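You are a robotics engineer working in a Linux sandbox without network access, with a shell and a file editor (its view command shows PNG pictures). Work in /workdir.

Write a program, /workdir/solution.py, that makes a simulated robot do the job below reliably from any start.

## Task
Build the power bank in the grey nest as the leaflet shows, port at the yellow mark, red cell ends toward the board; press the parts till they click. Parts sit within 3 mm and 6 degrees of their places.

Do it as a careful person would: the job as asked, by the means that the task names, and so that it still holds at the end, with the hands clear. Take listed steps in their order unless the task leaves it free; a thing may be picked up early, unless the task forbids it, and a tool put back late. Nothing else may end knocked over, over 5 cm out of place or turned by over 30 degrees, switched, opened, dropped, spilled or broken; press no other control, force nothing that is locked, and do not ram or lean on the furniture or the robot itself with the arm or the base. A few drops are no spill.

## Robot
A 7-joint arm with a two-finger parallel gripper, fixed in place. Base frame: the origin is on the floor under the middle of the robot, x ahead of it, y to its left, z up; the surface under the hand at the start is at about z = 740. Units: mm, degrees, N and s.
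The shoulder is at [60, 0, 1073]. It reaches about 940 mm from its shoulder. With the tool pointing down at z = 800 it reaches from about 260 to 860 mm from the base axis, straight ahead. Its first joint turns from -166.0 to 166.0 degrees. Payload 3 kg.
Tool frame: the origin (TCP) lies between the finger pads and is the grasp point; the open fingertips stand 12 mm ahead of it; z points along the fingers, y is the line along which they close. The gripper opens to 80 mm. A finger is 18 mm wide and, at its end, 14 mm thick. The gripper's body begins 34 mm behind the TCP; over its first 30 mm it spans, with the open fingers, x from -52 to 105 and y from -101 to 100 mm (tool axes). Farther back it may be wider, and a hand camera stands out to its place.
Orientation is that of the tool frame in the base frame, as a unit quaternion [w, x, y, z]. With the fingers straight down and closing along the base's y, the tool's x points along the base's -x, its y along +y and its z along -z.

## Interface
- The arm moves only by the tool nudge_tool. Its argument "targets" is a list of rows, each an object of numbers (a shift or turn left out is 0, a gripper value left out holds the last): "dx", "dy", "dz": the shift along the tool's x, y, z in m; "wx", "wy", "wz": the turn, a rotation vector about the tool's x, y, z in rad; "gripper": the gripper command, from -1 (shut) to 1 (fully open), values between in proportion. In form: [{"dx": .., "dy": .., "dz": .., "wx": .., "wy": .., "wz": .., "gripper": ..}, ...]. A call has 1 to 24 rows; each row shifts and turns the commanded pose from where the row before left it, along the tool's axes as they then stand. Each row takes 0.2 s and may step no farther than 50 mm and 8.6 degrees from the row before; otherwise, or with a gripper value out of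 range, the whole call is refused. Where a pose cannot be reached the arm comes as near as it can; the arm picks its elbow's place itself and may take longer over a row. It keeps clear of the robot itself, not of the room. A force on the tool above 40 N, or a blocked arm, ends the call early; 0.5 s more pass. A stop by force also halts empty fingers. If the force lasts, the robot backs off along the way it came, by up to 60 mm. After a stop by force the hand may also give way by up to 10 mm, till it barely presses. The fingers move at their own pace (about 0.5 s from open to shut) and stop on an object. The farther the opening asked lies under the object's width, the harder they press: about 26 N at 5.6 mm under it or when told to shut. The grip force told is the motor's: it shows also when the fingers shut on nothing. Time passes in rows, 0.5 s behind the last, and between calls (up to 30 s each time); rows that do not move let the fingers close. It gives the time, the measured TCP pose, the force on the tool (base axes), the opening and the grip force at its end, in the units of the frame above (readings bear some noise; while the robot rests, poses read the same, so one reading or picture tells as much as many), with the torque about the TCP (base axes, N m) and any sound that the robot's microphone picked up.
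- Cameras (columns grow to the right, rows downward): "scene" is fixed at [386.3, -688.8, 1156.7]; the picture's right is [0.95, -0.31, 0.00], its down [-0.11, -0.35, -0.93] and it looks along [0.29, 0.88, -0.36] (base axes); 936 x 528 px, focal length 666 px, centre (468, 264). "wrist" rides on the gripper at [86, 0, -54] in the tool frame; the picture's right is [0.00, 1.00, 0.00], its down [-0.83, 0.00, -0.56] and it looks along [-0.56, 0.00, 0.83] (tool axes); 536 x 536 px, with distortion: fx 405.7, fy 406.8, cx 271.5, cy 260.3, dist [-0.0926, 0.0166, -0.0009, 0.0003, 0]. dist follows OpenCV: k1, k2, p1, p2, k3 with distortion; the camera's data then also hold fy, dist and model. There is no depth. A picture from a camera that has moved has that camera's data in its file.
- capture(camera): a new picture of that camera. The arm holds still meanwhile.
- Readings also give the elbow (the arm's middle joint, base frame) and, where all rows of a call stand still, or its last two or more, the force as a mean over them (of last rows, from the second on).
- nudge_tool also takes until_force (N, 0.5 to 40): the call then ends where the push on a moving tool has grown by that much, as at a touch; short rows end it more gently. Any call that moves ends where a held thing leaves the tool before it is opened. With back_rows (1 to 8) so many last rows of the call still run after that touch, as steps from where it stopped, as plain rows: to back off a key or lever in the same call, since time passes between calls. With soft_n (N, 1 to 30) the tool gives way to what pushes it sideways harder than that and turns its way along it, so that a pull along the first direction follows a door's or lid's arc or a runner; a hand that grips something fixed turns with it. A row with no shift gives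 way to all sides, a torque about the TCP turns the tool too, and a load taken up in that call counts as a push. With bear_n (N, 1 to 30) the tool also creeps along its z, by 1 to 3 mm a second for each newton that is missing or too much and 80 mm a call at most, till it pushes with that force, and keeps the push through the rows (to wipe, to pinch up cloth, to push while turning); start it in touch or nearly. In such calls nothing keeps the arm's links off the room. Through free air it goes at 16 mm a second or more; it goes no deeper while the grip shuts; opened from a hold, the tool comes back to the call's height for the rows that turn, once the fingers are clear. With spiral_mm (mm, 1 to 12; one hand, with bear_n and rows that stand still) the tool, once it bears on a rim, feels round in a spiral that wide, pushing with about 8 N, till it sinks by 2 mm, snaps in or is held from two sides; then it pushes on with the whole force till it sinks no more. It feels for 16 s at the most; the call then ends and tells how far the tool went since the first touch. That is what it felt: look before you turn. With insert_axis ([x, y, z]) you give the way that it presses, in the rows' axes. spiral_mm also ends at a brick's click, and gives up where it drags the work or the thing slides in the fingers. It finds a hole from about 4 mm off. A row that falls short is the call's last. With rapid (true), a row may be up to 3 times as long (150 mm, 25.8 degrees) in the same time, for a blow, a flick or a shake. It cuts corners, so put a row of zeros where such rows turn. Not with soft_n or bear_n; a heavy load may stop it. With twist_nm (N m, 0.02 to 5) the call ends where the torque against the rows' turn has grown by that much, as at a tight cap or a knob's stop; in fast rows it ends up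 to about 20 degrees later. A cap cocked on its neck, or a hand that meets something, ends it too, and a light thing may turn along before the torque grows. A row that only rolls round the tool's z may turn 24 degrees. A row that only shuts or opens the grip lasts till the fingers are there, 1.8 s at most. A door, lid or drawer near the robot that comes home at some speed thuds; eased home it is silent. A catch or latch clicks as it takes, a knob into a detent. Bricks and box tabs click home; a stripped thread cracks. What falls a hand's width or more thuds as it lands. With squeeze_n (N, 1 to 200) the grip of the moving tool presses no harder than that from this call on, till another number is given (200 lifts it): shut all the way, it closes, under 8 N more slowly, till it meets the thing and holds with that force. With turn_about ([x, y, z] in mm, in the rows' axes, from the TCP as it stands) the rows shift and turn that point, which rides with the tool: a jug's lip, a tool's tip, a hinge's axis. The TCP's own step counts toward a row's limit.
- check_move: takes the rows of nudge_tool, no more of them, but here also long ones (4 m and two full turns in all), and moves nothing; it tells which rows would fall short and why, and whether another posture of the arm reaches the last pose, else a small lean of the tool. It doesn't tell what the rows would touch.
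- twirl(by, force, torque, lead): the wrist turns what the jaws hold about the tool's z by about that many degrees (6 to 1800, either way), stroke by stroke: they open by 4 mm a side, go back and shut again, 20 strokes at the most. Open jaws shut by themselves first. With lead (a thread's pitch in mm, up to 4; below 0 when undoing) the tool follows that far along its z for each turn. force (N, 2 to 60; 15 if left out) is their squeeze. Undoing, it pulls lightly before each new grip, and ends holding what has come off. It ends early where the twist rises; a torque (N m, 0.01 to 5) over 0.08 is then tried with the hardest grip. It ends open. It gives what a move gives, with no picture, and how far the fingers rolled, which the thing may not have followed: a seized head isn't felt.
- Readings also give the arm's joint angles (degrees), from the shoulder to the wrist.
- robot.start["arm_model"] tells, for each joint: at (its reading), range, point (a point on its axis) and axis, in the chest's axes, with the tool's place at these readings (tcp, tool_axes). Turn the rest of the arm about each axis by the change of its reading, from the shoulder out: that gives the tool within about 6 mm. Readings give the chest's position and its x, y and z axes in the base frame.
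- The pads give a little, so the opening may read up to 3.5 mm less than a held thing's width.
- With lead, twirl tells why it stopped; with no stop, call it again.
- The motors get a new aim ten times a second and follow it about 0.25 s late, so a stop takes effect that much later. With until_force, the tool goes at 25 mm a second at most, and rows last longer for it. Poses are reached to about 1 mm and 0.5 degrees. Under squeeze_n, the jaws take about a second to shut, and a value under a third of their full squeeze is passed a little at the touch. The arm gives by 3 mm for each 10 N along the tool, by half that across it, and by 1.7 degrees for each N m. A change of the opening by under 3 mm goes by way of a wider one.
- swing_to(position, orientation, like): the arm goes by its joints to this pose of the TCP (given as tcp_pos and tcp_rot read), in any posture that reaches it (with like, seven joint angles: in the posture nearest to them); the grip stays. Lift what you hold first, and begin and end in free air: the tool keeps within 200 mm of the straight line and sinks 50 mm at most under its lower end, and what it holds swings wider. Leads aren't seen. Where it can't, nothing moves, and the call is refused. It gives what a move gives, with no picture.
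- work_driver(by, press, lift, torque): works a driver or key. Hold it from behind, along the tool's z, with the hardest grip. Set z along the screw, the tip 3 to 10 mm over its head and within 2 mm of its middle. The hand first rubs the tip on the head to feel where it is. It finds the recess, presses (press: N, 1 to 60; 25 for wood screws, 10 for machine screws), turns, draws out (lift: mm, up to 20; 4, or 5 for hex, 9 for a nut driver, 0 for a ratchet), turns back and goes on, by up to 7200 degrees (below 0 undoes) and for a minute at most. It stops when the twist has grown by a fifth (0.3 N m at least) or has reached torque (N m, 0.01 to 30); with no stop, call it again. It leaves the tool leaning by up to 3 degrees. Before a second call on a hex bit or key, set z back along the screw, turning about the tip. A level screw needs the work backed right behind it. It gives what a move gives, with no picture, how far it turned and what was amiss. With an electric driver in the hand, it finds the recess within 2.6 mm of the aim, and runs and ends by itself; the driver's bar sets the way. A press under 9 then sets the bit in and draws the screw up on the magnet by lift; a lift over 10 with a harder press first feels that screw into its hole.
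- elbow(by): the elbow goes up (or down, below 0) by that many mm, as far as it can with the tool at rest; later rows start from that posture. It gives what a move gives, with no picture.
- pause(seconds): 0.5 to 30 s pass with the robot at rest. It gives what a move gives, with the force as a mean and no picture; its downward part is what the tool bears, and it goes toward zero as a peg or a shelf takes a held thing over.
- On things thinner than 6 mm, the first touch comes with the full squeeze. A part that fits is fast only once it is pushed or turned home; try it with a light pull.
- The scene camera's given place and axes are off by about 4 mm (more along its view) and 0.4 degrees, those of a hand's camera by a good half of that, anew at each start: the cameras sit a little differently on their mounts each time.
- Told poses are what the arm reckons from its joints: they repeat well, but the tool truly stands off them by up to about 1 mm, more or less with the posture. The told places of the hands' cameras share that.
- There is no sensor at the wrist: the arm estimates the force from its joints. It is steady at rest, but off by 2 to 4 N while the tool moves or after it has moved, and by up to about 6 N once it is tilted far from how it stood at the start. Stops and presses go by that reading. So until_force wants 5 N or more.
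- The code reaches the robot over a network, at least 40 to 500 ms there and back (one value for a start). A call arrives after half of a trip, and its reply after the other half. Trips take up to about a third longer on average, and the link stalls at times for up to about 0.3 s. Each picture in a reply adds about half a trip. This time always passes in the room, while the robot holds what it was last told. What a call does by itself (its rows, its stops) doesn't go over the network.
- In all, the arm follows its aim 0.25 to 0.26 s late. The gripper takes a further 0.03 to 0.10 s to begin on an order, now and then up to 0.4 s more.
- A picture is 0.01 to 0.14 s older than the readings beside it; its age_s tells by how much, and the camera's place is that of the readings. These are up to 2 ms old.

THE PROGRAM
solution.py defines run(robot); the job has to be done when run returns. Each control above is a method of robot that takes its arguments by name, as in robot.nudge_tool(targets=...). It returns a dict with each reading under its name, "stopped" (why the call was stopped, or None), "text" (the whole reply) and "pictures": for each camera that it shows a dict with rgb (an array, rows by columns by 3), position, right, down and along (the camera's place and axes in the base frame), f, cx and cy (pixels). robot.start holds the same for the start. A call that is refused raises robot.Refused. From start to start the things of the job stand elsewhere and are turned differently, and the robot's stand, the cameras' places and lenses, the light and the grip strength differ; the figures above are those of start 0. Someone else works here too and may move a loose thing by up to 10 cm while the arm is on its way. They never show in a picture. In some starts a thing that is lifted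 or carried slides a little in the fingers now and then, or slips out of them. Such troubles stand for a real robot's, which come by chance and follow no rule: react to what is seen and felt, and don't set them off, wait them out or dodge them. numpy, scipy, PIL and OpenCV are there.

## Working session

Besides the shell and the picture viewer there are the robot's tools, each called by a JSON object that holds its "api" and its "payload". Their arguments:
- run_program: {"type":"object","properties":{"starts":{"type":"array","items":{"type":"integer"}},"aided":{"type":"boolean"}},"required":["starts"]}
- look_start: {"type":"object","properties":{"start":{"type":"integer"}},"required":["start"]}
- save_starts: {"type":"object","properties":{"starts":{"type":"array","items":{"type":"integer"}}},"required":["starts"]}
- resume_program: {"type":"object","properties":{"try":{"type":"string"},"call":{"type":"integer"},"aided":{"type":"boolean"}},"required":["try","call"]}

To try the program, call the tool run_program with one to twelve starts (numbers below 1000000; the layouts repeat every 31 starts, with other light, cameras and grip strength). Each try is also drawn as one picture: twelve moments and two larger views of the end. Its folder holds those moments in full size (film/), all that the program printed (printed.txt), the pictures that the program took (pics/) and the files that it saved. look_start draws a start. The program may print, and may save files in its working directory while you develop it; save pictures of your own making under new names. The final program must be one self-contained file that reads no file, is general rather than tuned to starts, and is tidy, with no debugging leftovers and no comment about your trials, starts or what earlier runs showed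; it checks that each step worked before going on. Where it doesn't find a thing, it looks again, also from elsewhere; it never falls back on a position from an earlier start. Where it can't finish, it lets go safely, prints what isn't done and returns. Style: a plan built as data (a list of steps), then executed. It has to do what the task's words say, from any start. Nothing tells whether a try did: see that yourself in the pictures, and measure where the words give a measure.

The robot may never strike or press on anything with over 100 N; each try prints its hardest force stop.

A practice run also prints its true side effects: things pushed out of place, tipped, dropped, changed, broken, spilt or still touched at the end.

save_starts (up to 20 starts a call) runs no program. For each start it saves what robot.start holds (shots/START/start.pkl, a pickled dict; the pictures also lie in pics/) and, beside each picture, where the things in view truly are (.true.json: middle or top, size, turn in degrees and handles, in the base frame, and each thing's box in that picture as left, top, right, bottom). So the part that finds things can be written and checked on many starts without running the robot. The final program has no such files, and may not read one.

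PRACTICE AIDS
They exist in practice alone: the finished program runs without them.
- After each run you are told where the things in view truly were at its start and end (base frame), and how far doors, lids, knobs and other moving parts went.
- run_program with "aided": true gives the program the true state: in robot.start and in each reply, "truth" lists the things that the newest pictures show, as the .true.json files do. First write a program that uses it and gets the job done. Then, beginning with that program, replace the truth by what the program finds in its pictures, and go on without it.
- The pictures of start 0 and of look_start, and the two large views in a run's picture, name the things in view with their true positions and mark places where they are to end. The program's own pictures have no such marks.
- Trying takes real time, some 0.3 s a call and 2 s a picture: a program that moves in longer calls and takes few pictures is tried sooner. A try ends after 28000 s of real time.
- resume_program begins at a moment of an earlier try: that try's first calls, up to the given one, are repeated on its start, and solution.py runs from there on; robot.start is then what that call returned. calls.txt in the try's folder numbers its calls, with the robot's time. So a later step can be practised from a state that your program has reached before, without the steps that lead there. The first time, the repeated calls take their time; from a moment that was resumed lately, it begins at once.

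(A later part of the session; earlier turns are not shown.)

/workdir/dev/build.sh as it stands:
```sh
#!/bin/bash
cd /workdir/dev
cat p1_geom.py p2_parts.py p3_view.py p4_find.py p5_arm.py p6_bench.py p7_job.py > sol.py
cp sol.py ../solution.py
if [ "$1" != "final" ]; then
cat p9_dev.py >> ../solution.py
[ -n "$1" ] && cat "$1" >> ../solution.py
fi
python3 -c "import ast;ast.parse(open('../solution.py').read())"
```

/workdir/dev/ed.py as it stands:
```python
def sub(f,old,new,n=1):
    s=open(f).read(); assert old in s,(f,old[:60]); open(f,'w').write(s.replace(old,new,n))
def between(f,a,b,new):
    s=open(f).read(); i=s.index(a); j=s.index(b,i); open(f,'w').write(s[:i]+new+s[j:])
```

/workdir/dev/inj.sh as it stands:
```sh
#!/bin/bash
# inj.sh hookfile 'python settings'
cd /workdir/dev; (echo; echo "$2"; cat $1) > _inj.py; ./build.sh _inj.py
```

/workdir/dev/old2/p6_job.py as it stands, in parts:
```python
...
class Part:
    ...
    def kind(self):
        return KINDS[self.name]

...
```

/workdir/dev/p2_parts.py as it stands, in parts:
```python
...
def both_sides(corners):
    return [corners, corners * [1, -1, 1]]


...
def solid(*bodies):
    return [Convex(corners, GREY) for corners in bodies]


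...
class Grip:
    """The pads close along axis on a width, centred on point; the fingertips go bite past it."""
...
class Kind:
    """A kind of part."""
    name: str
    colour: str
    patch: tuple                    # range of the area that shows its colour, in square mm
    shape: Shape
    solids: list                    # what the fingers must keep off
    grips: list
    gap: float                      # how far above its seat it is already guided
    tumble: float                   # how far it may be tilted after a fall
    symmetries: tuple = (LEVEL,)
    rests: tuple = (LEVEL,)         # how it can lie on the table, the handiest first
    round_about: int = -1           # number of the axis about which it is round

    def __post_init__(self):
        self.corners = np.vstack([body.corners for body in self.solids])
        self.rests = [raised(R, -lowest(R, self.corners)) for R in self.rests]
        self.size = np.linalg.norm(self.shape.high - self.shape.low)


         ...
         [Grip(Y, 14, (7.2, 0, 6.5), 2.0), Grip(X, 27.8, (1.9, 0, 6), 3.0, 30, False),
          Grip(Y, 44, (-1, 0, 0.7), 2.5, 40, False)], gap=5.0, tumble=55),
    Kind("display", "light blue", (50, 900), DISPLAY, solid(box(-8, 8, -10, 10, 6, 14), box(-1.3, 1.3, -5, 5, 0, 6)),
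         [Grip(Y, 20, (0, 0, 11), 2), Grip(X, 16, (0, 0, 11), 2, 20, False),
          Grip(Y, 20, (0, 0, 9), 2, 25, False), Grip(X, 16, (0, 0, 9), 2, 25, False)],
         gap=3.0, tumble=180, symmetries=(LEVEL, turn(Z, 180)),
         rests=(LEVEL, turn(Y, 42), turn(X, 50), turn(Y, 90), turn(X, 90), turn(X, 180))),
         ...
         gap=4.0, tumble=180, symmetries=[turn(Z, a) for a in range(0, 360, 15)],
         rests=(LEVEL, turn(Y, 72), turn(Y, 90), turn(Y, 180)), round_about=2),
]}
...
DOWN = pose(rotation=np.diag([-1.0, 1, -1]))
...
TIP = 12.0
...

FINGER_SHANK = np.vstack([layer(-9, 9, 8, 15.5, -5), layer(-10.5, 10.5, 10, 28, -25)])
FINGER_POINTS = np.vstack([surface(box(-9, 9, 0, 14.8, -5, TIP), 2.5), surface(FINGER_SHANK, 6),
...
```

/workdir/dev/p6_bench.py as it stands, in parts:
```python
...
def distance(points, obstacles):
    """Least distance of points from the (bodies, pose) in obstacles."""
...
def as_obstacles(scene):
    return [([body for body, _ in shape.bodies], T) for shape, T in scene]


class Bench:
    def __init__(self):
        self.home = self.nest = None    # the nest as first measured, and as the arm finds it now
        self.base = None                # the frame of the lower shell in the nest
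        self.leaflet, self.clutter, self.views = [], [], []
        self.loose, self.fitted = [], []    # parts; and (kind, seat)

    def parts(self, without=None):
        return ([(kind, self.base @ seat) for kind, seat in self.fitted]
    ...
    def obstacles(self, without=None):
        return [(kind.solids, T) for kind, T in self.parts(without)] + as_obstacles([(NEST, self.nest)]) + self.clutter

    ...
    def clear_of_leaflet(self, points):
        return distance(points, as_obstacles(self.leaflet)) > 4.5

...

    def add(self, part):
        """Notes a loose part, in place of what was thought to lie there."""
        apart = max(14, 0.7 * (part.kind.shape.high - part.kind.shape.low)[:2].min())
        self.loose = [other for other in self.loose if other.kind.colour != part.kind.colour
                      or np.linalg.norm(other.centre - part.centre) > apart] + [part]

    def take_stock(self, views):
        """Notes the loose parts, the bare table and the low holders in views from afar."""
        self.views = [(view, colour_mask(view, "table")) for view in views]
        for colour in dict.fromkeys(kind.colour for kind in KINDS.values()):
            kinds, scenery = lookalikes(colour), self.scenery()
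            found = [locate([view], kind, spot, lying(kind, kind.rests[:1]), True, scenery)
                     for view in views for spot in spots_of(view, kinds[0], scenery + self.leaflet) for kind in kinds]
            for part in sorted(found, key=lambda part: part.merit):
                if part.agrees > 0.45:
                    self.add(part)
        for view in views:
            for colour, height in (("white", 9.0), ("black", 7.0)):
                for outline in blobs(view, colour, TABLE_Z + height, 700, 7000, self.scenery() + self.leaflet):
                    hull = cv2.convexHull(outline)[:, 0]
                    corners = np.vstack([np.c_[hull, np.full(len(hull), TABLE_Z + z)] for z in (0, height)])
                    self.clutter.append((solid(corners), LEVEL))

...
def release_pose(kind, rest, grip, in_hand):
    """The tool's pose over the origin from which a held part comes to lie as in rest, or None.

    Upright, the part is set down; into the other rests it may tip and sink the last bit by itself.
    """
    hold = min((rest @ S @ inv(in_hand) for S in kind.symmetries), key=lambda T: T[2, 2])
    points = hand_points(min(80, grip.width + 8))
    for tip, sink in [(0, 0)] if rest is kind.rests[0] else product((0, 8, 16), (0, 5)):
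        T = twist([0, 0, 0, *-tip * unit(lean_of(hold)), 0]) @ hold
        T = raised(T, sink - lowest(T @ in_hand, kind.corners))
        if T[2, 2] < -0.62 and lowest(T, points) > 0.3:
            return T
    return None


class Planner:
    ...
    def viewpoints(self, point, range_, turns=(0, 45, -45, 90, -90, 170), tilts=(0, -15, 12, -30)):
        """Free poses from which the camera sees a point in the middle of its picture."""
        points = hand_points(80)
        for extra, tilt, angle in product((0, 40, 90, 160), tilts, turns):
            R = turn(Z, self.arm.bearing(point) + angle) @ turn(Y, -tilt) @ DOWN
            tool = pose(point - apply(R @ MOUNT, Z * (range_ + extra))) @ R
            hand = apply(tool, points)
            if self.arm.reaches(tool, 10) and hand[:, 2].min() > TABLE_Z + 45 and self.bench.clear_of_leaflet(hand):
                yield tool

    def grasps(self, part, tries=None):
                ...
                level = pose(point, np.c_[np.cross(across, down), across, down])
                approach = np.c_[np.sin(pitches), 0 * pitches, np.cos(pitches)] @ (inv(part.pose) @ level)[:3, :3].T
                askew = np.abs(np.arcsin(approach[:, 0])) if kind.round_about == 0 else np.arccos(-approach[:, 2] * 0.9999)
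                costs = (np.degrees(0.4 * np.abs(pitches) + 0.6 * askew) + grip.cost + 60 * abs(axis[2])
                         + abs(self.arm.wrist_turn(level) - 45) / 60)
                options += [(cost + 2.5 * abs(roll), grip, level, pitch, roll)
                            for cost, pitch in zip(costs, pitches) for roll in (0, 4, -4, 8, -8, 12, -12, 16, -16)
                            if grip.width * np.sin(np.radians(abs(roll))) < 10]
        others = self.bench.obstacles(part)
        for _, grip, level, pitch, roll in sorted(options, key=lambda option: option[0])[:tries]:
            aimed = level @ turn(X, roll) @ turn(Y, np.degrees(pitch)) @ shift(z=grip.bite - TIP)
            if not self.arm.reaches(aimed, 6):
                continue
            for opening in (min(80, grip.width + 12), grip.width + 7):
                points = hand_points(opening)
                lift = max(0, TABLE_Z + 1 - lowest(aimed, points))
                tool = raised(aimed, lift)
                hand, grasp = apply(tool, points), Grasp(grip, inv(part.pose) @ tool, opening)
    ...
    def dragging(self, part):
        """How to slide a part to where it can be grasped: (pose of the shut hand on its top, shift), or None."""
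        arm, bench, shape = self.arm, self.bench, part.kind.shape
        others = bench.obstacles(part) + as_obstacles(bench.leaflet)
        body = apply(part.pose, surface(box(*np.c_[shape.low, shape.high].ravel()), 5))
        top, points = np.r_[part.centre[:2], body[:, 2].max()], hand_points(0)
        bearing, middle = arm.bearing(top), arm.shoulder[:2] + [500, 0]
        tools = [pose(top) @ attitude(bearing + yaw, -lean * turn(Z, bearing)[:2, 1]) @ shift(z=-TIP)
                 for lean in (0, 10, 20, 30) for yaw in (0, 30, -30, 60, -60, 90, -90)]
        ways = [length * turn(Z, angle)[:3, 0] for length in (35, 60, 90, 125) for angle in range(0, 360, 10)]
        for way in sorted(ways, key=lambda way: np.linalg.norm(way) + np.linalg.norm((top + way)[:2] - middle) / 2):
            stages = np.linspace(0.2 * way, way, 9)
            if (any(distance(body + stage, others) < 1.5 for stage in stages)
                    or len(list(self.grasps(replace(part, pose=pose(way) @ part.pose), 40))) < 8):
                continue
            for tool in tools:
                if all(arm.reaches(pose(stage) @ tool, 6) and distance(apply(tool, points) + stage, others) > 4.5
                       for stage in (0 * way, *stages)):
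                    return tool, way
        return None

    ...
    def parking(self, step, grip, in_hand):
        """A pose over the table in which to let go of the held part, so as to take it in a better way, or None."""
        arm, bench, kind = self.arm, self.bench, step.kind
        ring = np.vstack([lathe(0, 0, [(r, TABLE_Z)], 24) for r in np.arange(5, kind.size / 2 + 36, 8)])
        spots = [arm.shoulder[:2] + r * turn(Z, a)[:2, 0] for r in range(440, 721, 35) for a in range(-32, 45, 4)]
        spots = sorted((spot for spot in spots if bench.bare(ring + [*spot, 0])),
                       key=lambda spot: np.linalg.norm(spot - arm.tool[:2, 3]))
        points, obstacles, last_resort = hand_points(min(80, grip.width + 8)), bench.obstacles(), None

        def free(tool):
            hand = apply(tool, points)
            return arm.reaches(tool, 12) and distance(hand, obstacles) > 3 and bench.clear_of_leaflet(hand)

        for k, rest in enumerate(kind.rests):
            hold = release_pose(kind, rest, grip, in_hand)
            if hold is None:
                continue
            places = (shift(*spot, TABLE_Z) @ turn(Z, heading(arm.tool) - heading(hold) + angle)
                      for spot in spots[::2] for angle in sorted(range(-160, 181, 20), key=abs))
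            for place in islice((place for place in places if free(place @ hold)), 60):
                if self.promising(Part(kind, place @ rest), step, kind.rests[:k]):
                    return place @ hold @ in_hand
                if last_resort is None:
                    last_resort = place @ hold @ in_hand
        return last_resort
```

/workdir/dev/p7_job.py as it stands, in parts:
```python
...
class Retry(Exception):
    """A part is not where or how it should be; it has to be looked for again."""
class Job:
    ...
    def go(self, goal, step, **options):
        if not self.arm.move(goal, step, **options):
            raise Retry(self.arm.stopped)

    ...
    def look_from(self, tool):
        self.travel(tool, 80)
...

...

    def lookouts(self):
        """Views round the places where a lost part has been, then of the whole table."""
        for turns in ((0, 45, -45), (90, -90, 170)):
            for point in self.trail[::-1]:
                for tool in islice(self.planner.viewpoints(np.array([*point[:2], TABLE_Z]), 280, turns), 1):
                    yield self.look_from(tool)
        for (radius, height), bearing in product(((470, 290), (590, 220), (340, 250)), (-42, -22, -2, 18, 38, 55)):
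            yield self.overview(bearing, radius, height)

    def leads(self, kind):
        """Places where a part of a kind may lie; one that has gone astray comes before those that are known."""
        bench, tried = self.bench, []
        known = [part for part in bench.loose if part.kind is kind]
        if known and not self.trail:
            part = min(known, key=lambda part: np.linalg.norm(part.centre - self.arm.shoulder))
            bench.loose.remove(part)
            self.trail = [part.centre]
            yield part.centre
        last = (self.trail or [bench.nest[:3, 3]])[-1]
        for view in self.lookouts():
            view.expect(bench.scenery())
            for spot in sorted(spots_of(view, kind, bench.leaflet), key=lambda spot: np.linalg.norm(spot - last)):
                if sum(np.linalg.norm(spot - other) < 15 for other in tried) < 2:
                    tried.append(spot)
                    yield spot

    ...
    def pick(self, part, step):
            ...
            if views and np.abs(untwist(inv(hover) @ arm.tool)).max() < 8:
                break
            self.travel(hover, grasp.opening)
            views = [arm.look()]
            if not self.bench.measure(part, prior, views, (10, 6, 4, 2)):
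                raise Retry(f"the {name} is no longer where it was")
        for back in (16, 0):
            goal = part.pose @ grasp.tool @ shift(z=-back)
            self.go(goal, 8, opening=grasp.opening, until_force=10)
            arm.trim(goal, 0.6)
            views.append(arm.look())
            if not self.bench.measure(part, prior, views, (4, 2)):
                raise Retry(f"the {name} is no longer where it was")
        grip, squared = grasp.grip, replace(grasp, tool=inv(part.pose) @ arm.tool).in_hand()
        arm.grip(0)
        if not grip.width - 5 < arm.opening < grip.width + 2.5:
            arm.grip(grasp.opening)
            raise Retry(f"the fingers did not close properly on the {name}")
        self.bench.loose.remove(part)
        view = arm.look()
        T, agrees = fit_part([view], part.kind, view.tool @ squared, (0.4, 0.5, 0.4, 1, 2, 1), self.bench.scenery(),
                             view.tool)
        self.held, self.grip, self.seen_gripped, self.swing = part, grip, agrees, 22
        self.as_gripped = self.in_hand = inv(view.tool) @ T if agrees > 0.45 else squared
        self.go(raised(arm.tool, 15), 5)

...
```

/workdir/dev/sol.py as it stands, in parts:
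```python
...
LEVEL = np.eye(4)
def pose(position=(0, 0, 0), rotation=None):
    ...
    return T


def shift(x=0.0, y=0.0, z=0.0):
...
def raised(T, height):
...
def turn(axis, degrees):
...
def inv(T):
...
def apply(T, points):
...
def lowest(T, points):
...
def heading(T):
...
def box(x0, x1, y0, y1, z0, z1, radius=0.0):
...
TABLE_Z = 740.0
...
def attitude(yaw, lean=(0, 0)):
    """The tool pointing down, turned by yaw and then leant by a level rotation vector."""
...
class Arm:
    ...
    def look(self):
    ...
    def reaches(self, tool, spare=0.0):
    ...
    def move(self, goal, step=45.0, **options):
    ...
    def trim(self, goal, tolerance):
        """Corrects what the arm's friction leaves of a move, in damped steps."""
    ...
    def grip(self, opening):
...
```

```bash
cd /workdir/dev; cat > x.py <<'EOF'
from ed import *
sub('p2_parts.py','''          Grip(Y, 44, (-1, 0, 0.7), 2.5, 40, False)], gap=5.0, tumble=55),''',
'''          Grip(Y, 44, (-1, 0, 0.7), 2.5, 40, False)],
         gap=5.0, tumble=55, rests=(LEVEL, turn(Y, 90), turn(X, 187))),''')
# dedupe
between('p6_bench.py','    def add(self, part):','    def take_stock','''    def add(self, part):
        """Notes a loose part, in place of what was thought to lie there."""
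        shape = part.kind.shape
        reach = np.maximum(0.6 * (shape.high - shape.low), 14)
        self.loose = [other for other in self.loose if other.kind.colour != part.kind.colour
                      or (np.abs(apply(inv(part.pose), other.centre) - shape.centre) > reach).any()] + [part]

''')
sub('p6_bench.py','''        self.loose, self.fitted = [], []    # parts; and (kind, seat)
''','''        self.loose, self.fitted = [], []    # parts; and (kind, seat)
        self.snags = []                 # where the fingertips have met something unseen
''')
sub('p6_bench.py','''        others = self.bench.obstacles(part)
        for _, grip''','''        others = self.bench.obstacles(part) + self.bench.snags
        for _, grip''')
sub('p6_bench.py','''        others = bench.obstacles(part) + as_obstacles(bench.leaflet)
        body =''','''        others = bench.obstacles(part) + as_obstacles(bench.leaflet)
        body =''')
sub('p6_bench.py','''part.pose), 40))) < 8):''','''part.pose), 200))) < 8):''')
sub('p6_bench.py','''                if all(arm.reaches(pose(stage) @ tool, 6) and distance(apply(tool, points) + stage, others) > 4.5
                       for stage in (0 * way, *stages)):''','''                hand = apply(tool, points)
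                if all(arm.reaches(pose(stage) @ tool, 6) and distance(hand + stage, others) > 1.5
                       and bench.clear_of_leaflet(hand + stage) for stage in (0 * way, *stages)):''')
sub('p6_bench.py','''                if last_resort is None:
                    last_resort = place @ hold @ in_hand
        return last_resort
''','''                if last_resort is None:
                    last_resort = place @ hold @ in_hand
        if last_resort is None:
            plumb = attitude(heading(arm.tool @ inv(DOWN)))
            plumb = raised(plumb, TABLE_Z - min(lowest(plumb @ in_hand, kind.corners), lowest(plumb, points) - 1))
            return next((shift(*spot) @ plumb @ in_hand for spot in spots if free(shift(*spot) @ plumb)), None)
        return last_resort
''')
# job
sub('p7_job.py','''    def lookouts(self):
        """Views round the places where a lost part has been, then of the whole table."""''','''    def lookouts(self, kind):
        """Views round the places where a lost part has been; then, trusting nothing, of the whole table."""''')
sub('p7_job.py','''                    yield self.look_from(tool)
        for (radius''','''                    yield self.look_from(tool)
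        self.bench.loose = [part for part in self.bench.loose if part.kind.colour != kind.colour]
        for (radius''')
sub('p7_job.py','self.lookouts():','self.lookouts(kind):')
sub('p7_job.py','''            self.go(goal, 8, opening=grasp.opening, until_force=10)
            arm.trim(goal, 0.6)
''','''            if not arm.move(goal, 8, opening=grasp.opening, until_force=10):
                self.bench.snags.append((solid(*both_sides(FINGER_END + Y * grasp.opening / 2)), arm.tool))
                raise Retry(f"the fingers met something on their way to the {name}")
            arm.trim(goal, 0.6)
''')
sub('p7_job.py','''        self.held, self.grip, self.seen_gripped, self.swing = part, grip, agrees, 22
        self.as_gripped = self.in_hand = inv(view.tool) @ T if agrees > 0.45 else squared
''','''        seen = inv(view.tool) @ T
        square = abs(seen[1, :3] @ grip.axis) > np.cos(np.radians(3))
        self.held, self.grip, self.seen_gripped, self.swing = part, grip, agrees, 22
        self.as_gripped = self.in_hand = seen if agrees > 0.45 and square else squared
''')
sub('p7_job.py','''        self.bench.loose.remove(part)
        view = arm.look()''','''        self.bench.loose.remove(part)
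        self.bench.snags = []
        view = arm.look()''')
sub('p2_parts.py','''FINGER_SHANK =''','''FINGER_END = box(-5, 5, 3, 12, TIP - 1, TIP + 8)     # the space just ahead of a fingertip
FINGER_SHANK =''')
EOF
python3 x.py && ./build.sh && export OMP_NUM_THREADS=1 OPENBLAS_NUM_THREADS=1 && timeout 550 python3 chain.py [3] 8
```

```text
board 90 y [ 786. -214.] False ['w44 40>40=90', 'w44 52>44=82', 'w44 52>44=82', 'w44 52>44=82', 'w44 52>44=82', 'w44 52>44=82', 'w44 52>44=82'] 78s
board 90 y [612. 173.] False ['w44 52>44=82', 'w44 52>44=82', 'w44 52>44=82', 'w44 52>44=82', 'w44 52>44=82', 'w44 52>44=82', 'w44 52>44=82'] 79s
board 90 y [789. 135.] False ['w44 44>44=90', 'w44 52>44=82', 'w44 52>44=82', 'w44 52>44=82', 'w44 52>44=82', 'w44 52>44=82', 'w44 52>44=82'] 81s
board 90 y [ 777. -276.] False ['w44 52>44=82', 'w44 52>44=82', 'w44 52>44=82', 'w44 52>44=82', 'w44 52>44=82', 'w44 52>44=82', 'w44 52>44=82'] 85s
board 90 y [ 731. -211.] False ['w44 52>44=82', 'w44 52>44=82', 'w44 52>44=82', 'w44 52>44=82', 'w44 52>44=82', 'w44 52>44=82', 'w44 52>44=82'] 76s
board 90 y [580.  84.] False ['w44 40>40=90', 'w44 40>40=90', 'w44 40>40=90', 'w44 40>40=90', 'w44 40>40=90', 'w44 40>40=90', 'w44 40>40=90'] 81s
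```

```bash
cd /workdir/dev; cat > x.py <<'EOF'
from ed import *
sub('p6_bench.py','''    Upright, the part is set down; into the other rests it may tip and sink the last bit by itself.
''','''    The part may tip and sink the last bit by itself, unless it is top-heavy and is to stand upright.
''')
sub('p6_bench.py','''    for tip, sink in [(0, 0)] if rest is kind.rests[0] else product((0, 8, 16), (0, 5)):''',
'''    for tip, sink in [(0, 0)] if kind.top_heavy and rest is kind.rests[0] else product((0, 8, 16, 24), (0, 5)):''')
sub('p2_parts.py','''    round_about: int = -1           # number of the axis about which it is round
''','''    round_about: int = -1           # number of the axis about which it is round
    top_heavy: bool = False
''')
sub('p2_parts.py','''gap=3.0, tumble=180, symmetries=(LEVEL, turn(Z, 180)),''','''gap=3.0, tumble=180, symmetries=(LEVEL, turn(Z, 180)), top_heavy=True,''')
sub('p2_parts.py','''turn(Y, 180)), round_about=2),''','''turn(Y, 180)), round_about=2, top_heavy=True),''')
EOF
python3 x.py && ./build.sh && export OMP_NUM_THREADS=1 OPENBLAS_NUM_THREADS=1 && timeout 400 python3 chain.py [3] 4
```

```text
board 90 y [ 786. -214.] True ['w44 40>42=8', 'fit(lean 0)'] 1s
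board 90 y [731.  23.] True ['w44 48>26=16', 'fit(lean 0)'] 1s
board 90 y [558. -58.] True ['w44 52>30=8', 'fit(lean 0)'] 1s
board 90 y [599.  -9.] True ['w44 40>34=16', 'fit(lean 0)'] 1s
board 173 x [ 598. -204.] True ['w44 37>37=173', 'w44 48>34=98', 'w44 40>34=16', 'fit(lean 0)'] 21s
board 173 x [ 649. -263.] True ['w44 52>38=90', 'w44 52>30=8', 'fit(lean 0)'] 15s
board 173 x [ 745. -185.] True ['w44 52>38=90', 'w44 52>30=8', 'fit(lean 0)'] 15s
board 173 x [ 652. -136.] True ['w44 52>38=90', 'w44 48>26=16', 'fit(lean 0)'] 17s
```

```bash
cd /workdir/dev; ./inj.sh f_drop.py "COUNTS={'lower shell':2,'cell':1,'board':4,'display':3,'upper shell':2,'button':3}; SEED=0; WHERE=(0.15,0.55); MINLEN=5"; cat insp.py
```

```text
import sys,re,glob
key={'lower shell':'lower s','upper shell':'upper s','cell':'battery','board':'circuit','display':'display','button':'push bu'}
for d in sorted(glob.glob(f'/workdir/runs/{sys.argv[1]}*')):
    out=[]
    for l in open(d+'/log.txt'):
        if l.startswith('INSPECT'):
            k=l[8:l.index(' [')]; m=re.search(r'tilt ([\d.]+)\', (\w+)',l); tr=re.findall(r"\('([a-z ]+)', \[.*?\], [-\d.]+, (\d+)\)",l)
            t=[b for a,b in tr if a==key[k]]
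            s=f"{round(float(m[1])) if m else None}{'' if not m or m[2]=='True' else '~'}/{','.join(t)}"
            if s not in('0/0','0/0,0') and not (k=='cell' and m): out.append(f"{k[:3]}:{s}")
        elif l.startswith('ASIDE'): out.append('A')
        elif l.startswith('INJECT'): out.append('!')
        elif l.startswith('>>') and 'purpose' not in l: out.append('<'+l.split(':',1)[1].strip()[:34]+'>')
        elif l.startswith('DONE'): out.append('|')
    print(d.split('/')[-1],' '.join(out[:80]))
```

{"api": "run_program", "payload": {"starts": [18,33,35,40,47], "aided": true}}

```text
start 18: the program ran to its end; ended at 1504 s after 719 calls; force stops 0; side effects: none; picture: runs/026_start18/film.png
truly, at the start (base frame, mm): lower shell middle [590.0, 22.0, 749.0], turned -22.0 degrees; circuit board middle [674.0, -99.0, 746.0], turned 109.0 degrees; battery cell middle [642.0, 228.0, 750.0], turned 20.0 degrees; battery cell middle [839.0, 219.0, 750.0], turned 70.0 degrees; display module middle [795.0, -26.0, 747.0], turned -127.0 degrees; upper shell middle [486.0, -155.0, 749.0], turned -137.0 degrees; push button middle [761.0, -278.0, 747.0], turned 61.0 degrees
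truly, at the end (base frame, mm): lower shell middle [731.0, 89.0, 759.0], turned -90.0 degrees; display module middle [731.0, 57.0, 766.0], turned -90.0 degrees; upper shell middle [731.0, 89.0, 770.0], turned -90.0 degrees; push button middle [715.0, 58.0, 777.0], turned -13.0 degrees; small parts holder middle [690.0, -210.0, 744.0], turned -90.0 degrees; cell rest middle [805.0, 310.0, 743.0], turned -90.0 degrees; power bank leaflet middle [1015.0, -1.0, 873.0], turned -88.0 degrees
lower shell into the nest: let go on purpose
lower shell into the nest: let go on purpose
lower shell into the nest: stopped in row 1: the held thing left the tool; the commanded pose is now the measu
first cell: let go on purpose
circuit board: let go on purpose
circuit board: let go on purpose
circuit board: let go on purpose
circuit board: let go on purpose
display module: let go on purpose
display module: let go on purpose
display module: let go on purpose
display module: stopped in row 9: the held thing left the tool; the commanded pose is now the measured one
upper shell: let go on purpose
upper shell: let go on purpose
push button: let go on purpose
push button: the fingers did not close properly on the button
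push button: the fingers did not close properly on the button
push button: let go on purpose
push button: the fingers did not close properly on the button
push button: the fingers did not close properly on the button
push button: let go on purpose

start 33: the program ran to its end; ended at 1685 s after 946 calls; force stops 1, the hardest at 40 N; side effects: none; picture: runs/026_start33/film.png
truly, at the start (base frame, mm): lower shell middle [542.0, 151.0, 749.0], turned 167.0 degrees; circuit board middle [575.0, -55.0, 746.0], turned -39.0 degrees; battery cell middle [711.0, 224.0, 752.0], turned -132.0 degrees; battery cell middle [823.0, 371.0, 750.0], turned 165.0 degrees; display module middle [765.0, -7.0, 747.0], turned -143.0 degrees; upper shell middle [700.0, -138.0, 749.0], turned -168.0 degrees; push button middle [532.0, -187.0, 747.0], turned 28.0 degrees
truly, at the end (base frame, mm): lower shell middle [680.0, 41.0, 759.0], turned -90.0 degrees; upper shell middle [680.0, 40.0, 770.0], turned -90.0 degrees
lower shell into the nest: let go on purpose
lower shell into the nest: let go on purpose
first cell: let go on purpose
circuit board: let go on purpose
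circuit board: let go on purpose
circuit board: let go on purpose
circuit board: let go on purpose
display module: let go on purpose
display module: the display had to be slid out of a tight spot
display module: let go on purpose
display module: let go on purpose
upper shell: let go on purpose
upper shell: let go on purpose
push button: let go on purpose
push button: let go on purpose
push button: the fingers did not close properly on the button
push button: the fingers did not close properly on the button
push button: the fingers did not close properly on the button
push button: the fingers did not close properly on the button
push button: the fingers did not close properly on the button
push button: the fingers did not close properly on the button
Stopped: no loose button was found. Not done: push button.

start 35: the program ran to its end; ended at 1501 s after 871 calls; force stops 0; side effects: none; picture: runs/026_start35/film.png
truly, at the start (base frame, mm): lower shell middle [659.0, 407.0, 749.0], turned -92.0 degrees; circuit board middle [559.0, -76.0, 746.0], turned 170.0 degrees; battery cell middle [767.0, 378.0, 754.0], turned -61.0 degrees; battery cell middle [863.0, 283.0, 750.0], turned -130.0 degrees; display module middle [557.0, 164.0, 747.0], turned -86.0 degrees; upper shell middle [514.0, 55.0, 749.0], turned -110.0 degrees; push button middle [653.0, 72.0, 747.0], turned -73.0 degrees
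truly, at the end (base frame, mm): lower shell middle [730.0, 190.0, 759.0], turned -90.0 degrees; display module middle [730.0, 157.0, 766.0], turned -91.0 degrees; upper shell middle [730.0, 190.0, 769.0], turned -90.0 degrees; push button middle [713.0, 158.0, 777.0], turned 56.0 degrees; small parts holder middle [690.0, -110.0, 744.0], turned -90.0 degrees; cell rest middle [786.0, 390.0, 743.0], turned -61.0 degrees; power bank leaflet middle [1021.0, 178.0, 873.0], turned -93.0 degrees
lower shell into the nest: let go on purpose
lower shell into the nest: let go on purpose
first cell: let go on purpose
second cell: stopped in row 6: the held thing left the tool; the commanded pose is now the measured one
circuit board: let go on purpose
circuit board: let go on purpose
circuit board: let go on purpose
circuit board: let go on purpose
display module: let go on purpose
display module: let go on purpose
display module: let go on purpose
display module: the display does not stand in its seat
upper shell: let go on purpose
upper shell: let go on purpose
push button: the fingers did not close properly on the button
push button: let go on purpose
push button: stopped in row 6: the held thing left the tool; the commanded pose is now the measured one
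push button: let go on purpose
push button: let go on purpose
push button: the fingers did not close properly on the button

start 40: the program ran to its end; ended at 1474 s after 678 calls; force stops 0; side effects: none; picture: runs/026_start40/film.png
truly, at the start (base frame, mm): lower shell middle [494.0, -136.0, 749.0], turned 108.0 degrees; circuit board middle [592.0, -279.0, 746.0], turned 5.0 degrees; battery cell middle [815.0, 165.0, 750.0], turned 175.0 degrees; battery cell middle [752.0, 13.0, 754.0], turned -78.0 degrees; display module middle [594.0, -366.0, 747.0], turned -66.0 degrees; upper shell middle [769.0, -278.0, 749.0], turned -125.0 degrees; push button middle [865.0, -346.0, 747.0], turned -171.0 degrees; cell rest middle [729.0, 8.0, 743.0], turned -78.0 degrees
truly, at the end (base frame, mm): lower shell middle [679.0, -160.0, 759.0], turned -90.0 degrees; circuit board middle [514.0, -287.0, 744.0], turned 147.0 degrees; battery cell middle [667.0, -145.0, 763.0], turned -90.0 degrees; battery cell middle [692.0, -145.0, 763.0], turned -90.0 degrees; display module middle [594.0, -366.0, 747.0], turned -66.0 degrees; upper shell middle [769.0, -278.0, 749.0], turned -125.0 degrees; push button middle [865.0, -346.0, 747.0], turned -171.0 degrees; small parts holder middle [640.0, -460.0, 744.0], turned -90.0 degrees; cell rest middle [729.0, 8.0, 743.0], turned -78.0 degrees
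lower shell into the nest: the lower shell is no longer where it was
lower shell into the nest: let go on purpose
lower shell into the nest: let go on purpose
first cell: let go on purpose
circuit board: let go on purpose
circuit board: let go on purpose
circuit board: the fingers did not close properly on the board
circuit board: the fingers did not close properly on the board
circuit board: the fingers did not close properly on the board
circuit board: the fingers did not close properly on the board
circuit board: the fingers did not close properly on the board
circuit board: the fingers did not close properly on the board
circuit board: the fingers did not close properly on the board
circuit board: the fingers did not close properly on the board
circuit board: the fingers did not close properly on the board
circuit board: the fingers did not close properly on the board
circuit board: the fingers did not close properly on the board
circuit board: the fingers did not close properly on the board
Stopped: the board would not go in. Not done: circuit board, display module, upper shell, push button.

start 47: the program ran to its end; ended at 1240 s after 652 calls; force stops 0; side effects: none; picture: runs/026_start47/film.png
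truly, at the start (base frame, mm): lower shell middle [545.0, 207.0, 749.0], turned -100.0 degrees; circuit board middle [571.0, 62.0, 746.0], turned -163.0 degrees; battery cell middle [676.0, 393.0, 754.0], turned -122.0 degrees; battery cell middle [714.0, 369.0, 754.0], turned -122.0 degrees; display module middle [528.0, -195.0, 747.0], turned -134.0 degrees; upper shell middle [780.0, -81.0, 749.0], turned -127.0 degrees; push button middle [615.0, 184.0, 747.0], turned 112.0 degrees; small parts holder middle [640.0, -160.0, 744.0], turned -90.0 degrees
truly, at the end (base frame, mm): lower shell middle [679.0, 140.0, 759.0], turned -90.0 degrees; circuit board middle [533.0, 2.0, 744.0], turned 104.0 degrees; battery cell middle [692.0, 155.0, 763.0], turned -90.0 degrees; battery cell middle [667.0, 155.0, 763.0], turned -90.0 degrees; display module middle [528.0, -195.0, 747.0], turned -134.0 degrees; upper shell middle [780.0, -81.0, 749.0], turned -127.0 degrees; push button middle [479.0, 194.0, 746.0], turned -87.0 degrees; small parts holder middle [640.0, -160.0, 744.0], turned -90.0 degrees
lower shell into the nest: let go on purpose
lower shell into the nest: let go on purpose
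lower shell into the nest: the lower shell had to be slid out of a tight spot
first cell: let go on purpose
circuit board: let go on purpose
circuit board: let go on purpose
circuit board: the fingers did not close properly on the board
circuit board: the fingers did not close properly on the board
circuit board: the fingers did not close properly on the board
circuit board: the fingers did not close properly on the board
Stopped: the board would not go in. Not done: circuit board, display module, upper shell, push button.
```

```bash
cd /workdir/dev; python3 insp.py 026; grep -n "INSPECT board" ../runs/026_start40/log.txt | cut -c1-220 | head -8;  awk '/INSPECT board/{c++} c==4' ../runs/026_start40/log.txt | cut -c1-200 | head -40
```

```text
026_start18 ! low:5~/5 ! low:22~/21 <stopped in row 1: the held thing l> low:11~/12 | ! | | ! ! boa:25~/24 ! boa:14~/14 ! | ! dis:42/40 ! dis:180/180 A dis:90/90 A dis:42/40 ! <stopped in row 9: the held thing l> | ! ! | ! but:72/72 <the fingers did not close properly> but:72/72 <the fingers did not close properly> but:72/72 ! but:180/180 <the fingers did not close properly> but:72/72 <the fingers did not close properly> but:72/72 A ! |
026_start33 ! low:5~/5 ! low:8~/8 | ! | A | ! ! boa:14~/14 ! ! | ! dis:None/90 dis:60~/90 <the display had to be slid out of > dis:90~/90 A dis:90/90 A dis:42/40 ! dis:90~/90 A dis:42/40 ! dis:180/180 A dis:90/90 A dis:49/47 A | ! ! upp:None/ upp:None/18 upp:None/18 upp:18~/18 A | ! but:180/180 A but:72/72 A but:6~/0 ! but:176~/180 <the fingers did not close properly> but:180/180 <the fingers did not close properly> but:180/180 <the fingers did not close properly> but:180/180 <the fingers did not close properly> but:72/72 <the fingers did not close properly> but:180/180 <the fingers did not close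 properly> <no loose button was found. Not don>
026_start35 ! low:6~/5 ! low:10~/10 | ! A | A <stopped in row 6: the held thing l> | A ! ! ! ! | ! dis:42/40 ! dis:180/ A dis:90/90 A dis:41/40 ! dis:180/180 A dis:90/90 A dis:42/40 <the display does not stand in its > dis:26~/26 | ! ! | but:180/180 <the fingers did not close properly> but:72/72 A ! but:72/72 A <stopped in row 6: the held thing l> ! but:72/72 ! but:72/72 <the fingers did not close properly> but:72/72 A |
026_start40 <the lower shell is no longer where> ! ! low:5~/5 | ! | | ! boa:15~/15 ! boa:173/173 A boa:173/173 <the fingers did not close properly> boa:173/173 <the fingers did not close properly> boa:173/173 A boa:173/173 A boa:173/173 <the fingers did not close properly> boa:173/173 A boa:173/173 <the fingers did not close properly> boa:173/173 <the fingers did not close properly> boa:173/173 <the fingers did not close properly> boa:173/173 A boa:173/173 <the fingers did not close properly> boa:173/173 A boa:173/173 <the fingers did not close properly> boa:173/173 <the fingers did not close properly> boa:173/173 <the fingers did not close properly> boa:173/173 <the fingers did not close properly> boa:173/173 <the fingers did not close properly> <the board would not go in. Not don>
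026_start47 ! ! <the lower shell had to be slid out> | ! | | boa:None/0 ! ! boa:173/173 <the fingers did not close properly> boa:173/173 <the fingers did not close properly> boa:173/173 <the fingers did not close properly> boa:173/173 A boa:173/173 A boa:173/173 A boa:173/173 A boa:173/173 A boa:173/173 A boa:173/173 A boa:173/173 A boa:173/173 A boa:173/173 <the fingers did not close properly> boa:173/173 A boa:173/173 A boa:173/173 A boa:173/173 A boa:173/173 <the board would not go in. Not don> A
306:INSPECT board [ 592. -280.  746.] ([591.6, -279.9, 746.7], '[591.45, -279.95, 740.61] yaw 5.24 tilt 0.1', True) truth [('circuit', [592.0, -279.0, 746.0], 5.0, 0)]
336:INSPECT board [ 613. -252.  750.] ([614.5, -254.8, 752.5], '[615.34, -253.54, 746.58] yaw -36.85 tilt 14.9', False) truth [('circuit', [615.0, -254.0, 752.0], -37.0, 15)]
365:INSPECT board [ 596. -241.  750.] ([594.1, -239.9, 744.9], '[594.73, -239.6, 750.94] yaw 129.07 tilt 173.3', True) truth [('circuit', [595.0, -239.0, 744.0], 129.0, 173)]
420:INSPECT board [ 526. -275.  750.] ([524.6, -275.2, 745.4], '[525.06, -274.67, 751.43] yaw 150.90 tilt 173.0', True) truth [('circuit', [526.0, -274.0, 744.0], 151.0, 173)]
451:INSPECT board [ 526. -273.  750.] ([524.3, -273.2, 745.2], '[524.77, -272.64, 751.21] yaw 149.69 tilt 173.1', True) truth [('circuit', [525.0, -273.0, 744.0], 150.0, 173)]
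481:INSPECT board [ 524. -273.  750.] ([522.3, -272.6, 744.8], '[522.78, -272.05, 750.87] yaw 149.49 tilt 173.3', True) truth [('circuit', [523.0, -272.0, 744.0], 150.0, 173)]
539:INSPECT board [ 524. -291.  750.] ([522.6, -290.1, 744.7], '[523.19, -289.73, 750.72] yaw 133.04 tilt 173.4', True) truth [('circuit', [523.0, -290.0, 744.0], 133.0, 173)]
592:INSPECT board [ 522. -291.  750.] ([521.1, -291.0, 745.0], '[521.62, -290.54, 751.03] yaw 139.09 tilt 173.4', True) truth [('circuit', [522.0, -290.0, 744.0], 139.0, 173)]
INSPECT board [ 526. -275.  750.] ([524.6, -275.2, 745.4], '[525.06, -274.67, 751.43] yaw 150.90 tilt 173.0', True) truth [('circuit', [526.0, -274.0, 744.0], 151.0, 173)]
  t538.2 travel n8 at [525.5, -270.7, 802.4] err [0.4, 0.3, 0.3, 0.1, 0.2, 0.2] F [1.1, 0.6, 0.6] op 40.0  J [16, 36, -42, 127, 31, 30, -109]
  PIC 90 dbias [-0.34 -0.04 -0.33]
    fit measure board pic 90 q 0.84 d [0.14, 0.05, -0.38, -0.09, -0.36, 0.27] -> [525.16, -274.61, 751.05] yaw 151.17 tilt 173.1
  t547.0 travel n20 at [505.8, -262.3, 800.7] err [-0.9, -0.3, -0.0, -0.0, 0.1, -0.0] F [1.2, -0.3, -3.7] op 56.0  J [-94, 43, 55, 139, -164, 40, -56]
  PIC 91 dbias [ 0.31 -0.03  0.21]
    fit measure board pic 91 q 0.75 d [-0.28, 0.65, 0.2, -0.0, -0.04, 0.25] -> [524.77, -274.03, 751.62] yaw 151.14 tilt 173.0
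  t553.6 travel n20 at [525.1, -269.8, 802.3] err [0.3, 0.4, -0.1, -0.1, 0.1, -0.2] F [0.7, 1.8, 0.2] op 40.0  J [-87, 48, 58, 123, -69, 52, -44]
  PIC 92 dbias [-0.14 -0.12  0.29]
    fit measure board pic 92 q 0.84 d [0.29, 0.29, -0.15, 0.04, -0.28, 0.17] -> [525.32, -274.39, 751.28] yaw 151.07 tilt 173.2
  t557.5 pick n5 at [525.0, -271.5, 770.0] err [-0.0, -0.5, -0.1, -0.0, 0.1, -0.1] F [1.0, 1.0, 2.3] op 40.0 {'until_force': 10}
  PIC 93 dbias [-0.15  0.15 -0.18]
    fit measure board pic 93 q 0.85 d [0.33, 0.45, -0.59, 0.16, -0.76, 0.27] -> [525.31, -274.24, 750.84] yaw 151.17 tilt 173.5
    fit measure board pic 93 q 0.85 d [-0.16, -0.16, 0.17, 0.02, -0.14, 0.0] -> [525.14, -274.4, 751.01] yaw 151.17 tilt 173.6
  t560.0 pick n3 at [524.6, -273.4, 753.7] err [0.7, -0.5, -0.1, -0.3, -0.2, 0.3] F [1.4, -0.2, 1.9] op 40.0 {'until_force': 10}
  t561.3 trim n1 at [523.5, -273.3, 753.8] err [-0.7, -0.2, 0.1, 0.2, -0.3, -0.3] F [0.0, 0.0, 1.4] op 40.0 
  PIC 94 dbias [ 0.35  0.08 -0.  ]
    fit measure board pic 94 q 0.81 d [0.32, 0.27, -0.33, -0.0, -0.87, 0.25] -> [525.29, -274.4, 751.11] yaw 151.15 tilt 173.4
    fit measure board pic 94 q 0.79 d [0.09, -0.11, 0.05, 0.02, 0.04, 0.08] -> [525.38, -274.51, 751.16] yaw 151.23 tilt 173.4
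  t563.5 pick n0 at [523.9, -273.2, 753.8] err [] F [-0.5, 0.1, 1.4] op 30.6 
  t565.1 pick n0 at [524.2, -272.9, 753.8] err [] F [0.5, 0.6, 1.3] op 39.6 
>> circuit board: the fingers did not close properly on the board
  t566.5 travel n3 at [523.8, -272.4, 791.7] err [-0.4, 0.5, -0.3, -0.0, 0.3, 0.1] F [-0.7, -1.3, -0.2] op 39.6  J [-87, 48, 57, 123, -70, 50, -44]
  t570.6 travel n14 at [463.2, -239.0, 916.4] err [0.3, -0.3, -0.2, 0.1, 0.2, -0.1] F [0.4, -0.7, 0.4] op 79.6  J [-117, 22, 85, 141, -34, 42, 24]
  PIC 95 dbias [0.1  0.09 0.01]
  t573.2 travel n4 at [524.1, -272.1, 825.7] err [0.2, -0.1, 0.3, -0.1, -0.1, 0.0] F [-0.3, 0.6, 1.8] op 79.6  J [-85, 38, 53, 126, -50, 40, 33]
  PIC 96 dbias [-0.03 -0.1  -0.22]
  t576.5 travel n7 at [523.7, -274.0, 825.9] err [0.2, 0.1, 0.5, -0.2, -0.3, -0.0] F [0.2, -0.8, -0.1] op 79.6  J [-91, 43, 59, 125, -57, 44, -8]
  PIC 97 dbias [-0.12  0.16  0.23]
    locate board pics [96, 97] mid [525.0, -274.0, 751.0] n 72 flat True q 0.75 merit 635 [524.3, -273.2, 745.2] [524.77, -272.64, 751.21] yaw 149.69 tilt 173.1
    locate board pics [96, 97] mid [525.0, -274.0, 751.0] n 396 flat False q 0.24 merit 90 [527.9, -273.8, 756.1] [527.42, -274.35, 750.03] yaw -30.24 tilt 6.8
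```

```bash
cd /workdir/dev; grep -E "^(PICKED board|ASIDE circ|    HOLD board)" ../runs/026_start47/log.txt | cut -c1-200 | tail -n +5 | head -24; echo; grep -E "^(PICKED board|ASIDE circ|    HOLD board)" ../runs/026_start40/log.txt | cut -c1-200 | tail -n +3 | head -14; grep -n -B6 "did not close properly on the button" ../runs/026_start33/log.txt | cut -c1-180 | head -24
```

```text
ASIDE circuit board [540.   3. 761.] lean [-21.  29.] part [534.75, 0.11, 774.09] yaw 44.64 tilt 172.8
PICKED board lean [-33.   40.8] turn 48 stretch 567 grip 44 (-1, 0, 0.7) 2.5
    HOLD board pic 116 q [0.76, 0.31, 0.09] n 3 ref 0.64 d [-0.12, 0.0, 0.1, -0.21, 0.45, -0.01]
ASIDE circuit board [538.   3. 764.] lean [-32.  33.] part [534.16, -1.01, 775.87] yaw 48.01 tilt 169.7
PICKED board lean [-35.7  38.9] turn 52 stretch 561 grip 44 (-1, 0, 0.7) 2.5
    HOLD board pic 125 q [0.77, 0.75, 0.74] n 3 ref 0.66 d [-0.1, 0.02, 0.15, -0.11, 0.93, -0.13]
ASIDE circuit board [538.   3. 763.] lean [-34.  30.] part [533.79, -1.1, 775.97] yaw 52.21 tilt 169.8
PICKED board lean [-37.8  36.4] turn 55 stretch 551 grip 44 (-1, 0, 0.7) 2.5
    HOLD board pic 133 q [0.8, 0.79, 0.78] n 3 ref 0.6 d [-0.03, -0.01, -0.04, -0.27, -0.34, -0.19]
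ASIDE circuit board [538.   3. 762.] lean [-36.  28.] part [533.3, -0.91, 775.23] yaw 55.64 tilt 170.0
PICKED board lean [-41.4  32.4] turn 61 stretch 541 grip 44 (-1, 0, 0.7) 2.5
    HOLD board pic 141 q [0.81, 0.75, 0.75] n 3 ref 0.64 d [-0.01, 0.04, -0.05, -0.02, -0.54, 0.02]
ASIDE circuit board [538.   4. 762.] lean [-40.  25.] part [534.05, -1.67, 775.55] yaw 61.83 tilt 169.9
PICKED board lean [-43.7  29.5] turn 64 stretch 533 grip 44 (-1, 0, 0.7) 2.5
    HOLD board pic 149 q [0.79, 0.78, 0.49] n 3 ref 0.63 d [0.0, 0.0, -0.09, -0.35, -0.54, -0.24]
ASIDE circuit board [537.   4. 763.] lean [-39.  21.] part [534.23, -0.66, 775.97] yaw 65.23 tilt 169.4
PICKED board lean [-46.1  24.8] turn 70 stretch 519 grip 44 (-1, 0, 0.7) 2.5
    HOLD board pic 157 q [0.8, 0.77, 0.71] n 3 ref 0.63 d [0.03, 0.01, -0.16, -0.33, -0.91, -0.21]
ASIDE circuit board [537.   4. 763.] lean [-41.  17.] part [533.8, -0.6, 775.34] yaw 71.10 tilt 169.7
PICKED board lean [-47.6  21.6] turn 74 stretch 509 grip 44 (-1, 0, 0.7) 2.5
    HOLD board pic 165 q [0.78, 0.62, 0.31] n 3 ref 0.6 d [-0.0, 0.03, -0.16, -0.33, -1.25, -0.14]
ASIDE circuit board [537.   4. 762.] lean [-43.  14.] part [534.8, -1.01, 775.81] yaw 75.66 tilt 170.0
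PICKED board lean [-49.8  17.1] turn 80 stretch 496 grip 44 (-1, 0, 0.7) 2.5
    HOLD board pic 173 q [0.81, 0.8, 0.76] n 3 ref 0.58 d [-0.0, -0.0, -0.08, -0.37, -0.58, -0.22]

PICKED board lean [-43.9 -28.9] turn 156 stretch 430 grip 44 (-1, 0, 0.7) 2.5
    HOLD board pic 86 q [0.77, 0.77, 0.76] n 3 ref 0.63 d [-0.13, -0.02, 0.09, 0.17, -0.15, 0.14]
ASIDE circuit board [ 527. -281.  790.] lean [-37. -25.] part [529.3, -285.67, 805.45] yaw 130.33 tilt 169.2
PICKED board lean [-30.5 -41.4] turn 182 stretch 391 grip 44 (-1, 0, 0.7) 2.5
    HOLD board pic 114 q [0.77, 0.75, 0.75] n 3 ref 0.55 d [-0.19, -0.02, 0.22, 0.19, 0.46, 0.2]
ASIDE circuit board [ 521. -286.  764.] lean [-34. -27.] part [523.62, -289.61, 776.18] yaw 132.84 tilt 169.6
PICKED board lean [-41.2 -31.6] turn 168 stretch 391 grip 44 (-1, 0, 0.7) 2.5
    HOLD board pic 126 q [0.85, 0.83, 0.83] n 3 ref 0.58 d [-0.14, -0.03, 0.06, 0.04, -0.42, 0.2]
ASIDE circuit board [ 519. -286.  762.] lean [-32. -31.] part [522.49, -290.45, 775.47] yaw 138.04 tilt 169.8
PICKED board lean [-36.8 -36.6] turn 176 stretch 393 grip 44 (-1, 0, 0.7) 2.5
    HOLD board pic 147 q [0.78, 0.77, 0.76] n 3 ref 0.62 d [-0.12, -0.01, 0.09, 0.03, -0.08, -0.04]
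ASIDE circuit board [ 520. -286.  762.] lean [-30. -34.] part [523.3, -289.63, 776.47] yaw 143.07 tilt 169.9
PICKED board lean [-35.5 -38.3] turn 177 stretch 392 grip 44 (-1, 0, 0.7) 2.5
    HOLD board pic 178 q [0.82, 0.82, 0.81] n 3 ref 0.64 d [-0.14, -0.01, 0.12, 0.04, -0.03, 0.04]
1242-  t1405.9 trim n1 at [598.4, -84.3, 757.1] err [0.0, -0.2, 0.2, -0.3, -0.0, 0.1] F [-1.3, -2.2, 7.6] op 24.7 
1243-  PIC 268 dbias [ 0.01 -0.17  0.01]
1244-    fit measure button pic 268 q 0.93 d [-0.26, -0.23, 1.01, 0.27, -1.9, 0.23] -> [592.57, -89.31, 754.91] yaw -63.33 tilt 174.1
1245-    fit measure button pic 268 q 0.94 d [0.09, -0.03, -0.27, 0.16, -0.03, -0.02] -> [592.65, -89.36, 754.64] yaw -63.61 tilt 174.0
1246-  t1407.7 pick n0 at [598.6, -84.6, 756.9] err [] F [-2.0, -2.1, 8.2] op 6.5 
1247-  t1410.3 pick n0 at [598.3, -84.7, 756.9] err [] F [0.7, -0.6, 1.1] op 24.5 
1248:>> push button: the fingers did not close properly on the button
--
1267-  t1433.4 pick n2 at [587.1, -88.6, 755.9] err [0.5, 0.1, -0.2, -0.2, 0.5, -0.2] F [-2.2, -1.3, 0.8] op 24.8 {'until_force': 10}
1268-  PIC 274 dbias [-0.47  0.05 -0.49]
1269-    fit measure button pic 274 q 0.89 d [0.32, -0.32, 0.07, -0.13, -0.07, 0.33] -> [586.56, -96.47, 754.51] yaw -179.67 tilt 179.6
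1270-    fit measure button pic 274 q 0.94 d [-0.03, -0.21, 0.33, 0.04, -0.01, 0.07] -> [586.52, -96.69, 754.84] yaw -179.93 tilt 179.6
1271-  t1435.2 pick n0 at [586.8, -88.5, 755.4] err [] F [-2.5, -1.2, 0.8] op 0.0 
1272-  t1436.8 pick n0 at [586.8, -88.5, 755.4] err [] F [-2.2, -1.3, 0.8] op 25.0 
1273:>> push button: the fingers did not close properly on the button
--
1299-  t1468.2 trim n1 at [591.2, -107.1, 755.6] err [0.3, -0.4, -0.0, 0.1, -0.1, 0.2] F [-0.8, -1.3, 1.6] op 24.8 
1300-  PIC 280 dbias [ 0.07 -0.03 -0.11]
1301-    fit measure button pic 280 q 0.85 d [0.27, -0.05, 0.34, -0.18, 0.29, 0.33] -> [585.72, -112.15, 754.73] yaw -179.67 tilt 180.0
1302-    fit measure button pic 280 q 0.96 d [-0.07, -0.03, 0.25, 0.06, -0.01, -0.01] -> [585.65, -112.19, 754.98] yaw 179.99 tilt 180.0
1303-  t1469.9 pick n0 at [591.3, -107.1, 755.5] err [] F [-1.0, -1.4, 1.5] op 6.3 
1304-  t1471.5 pick n0 at [591.3, -107.1, 755.5] err [] F [-0.9, -1.2, 1.4] op 25.4 
1305:>> push button: the fingers did not close properly on the button
--
```

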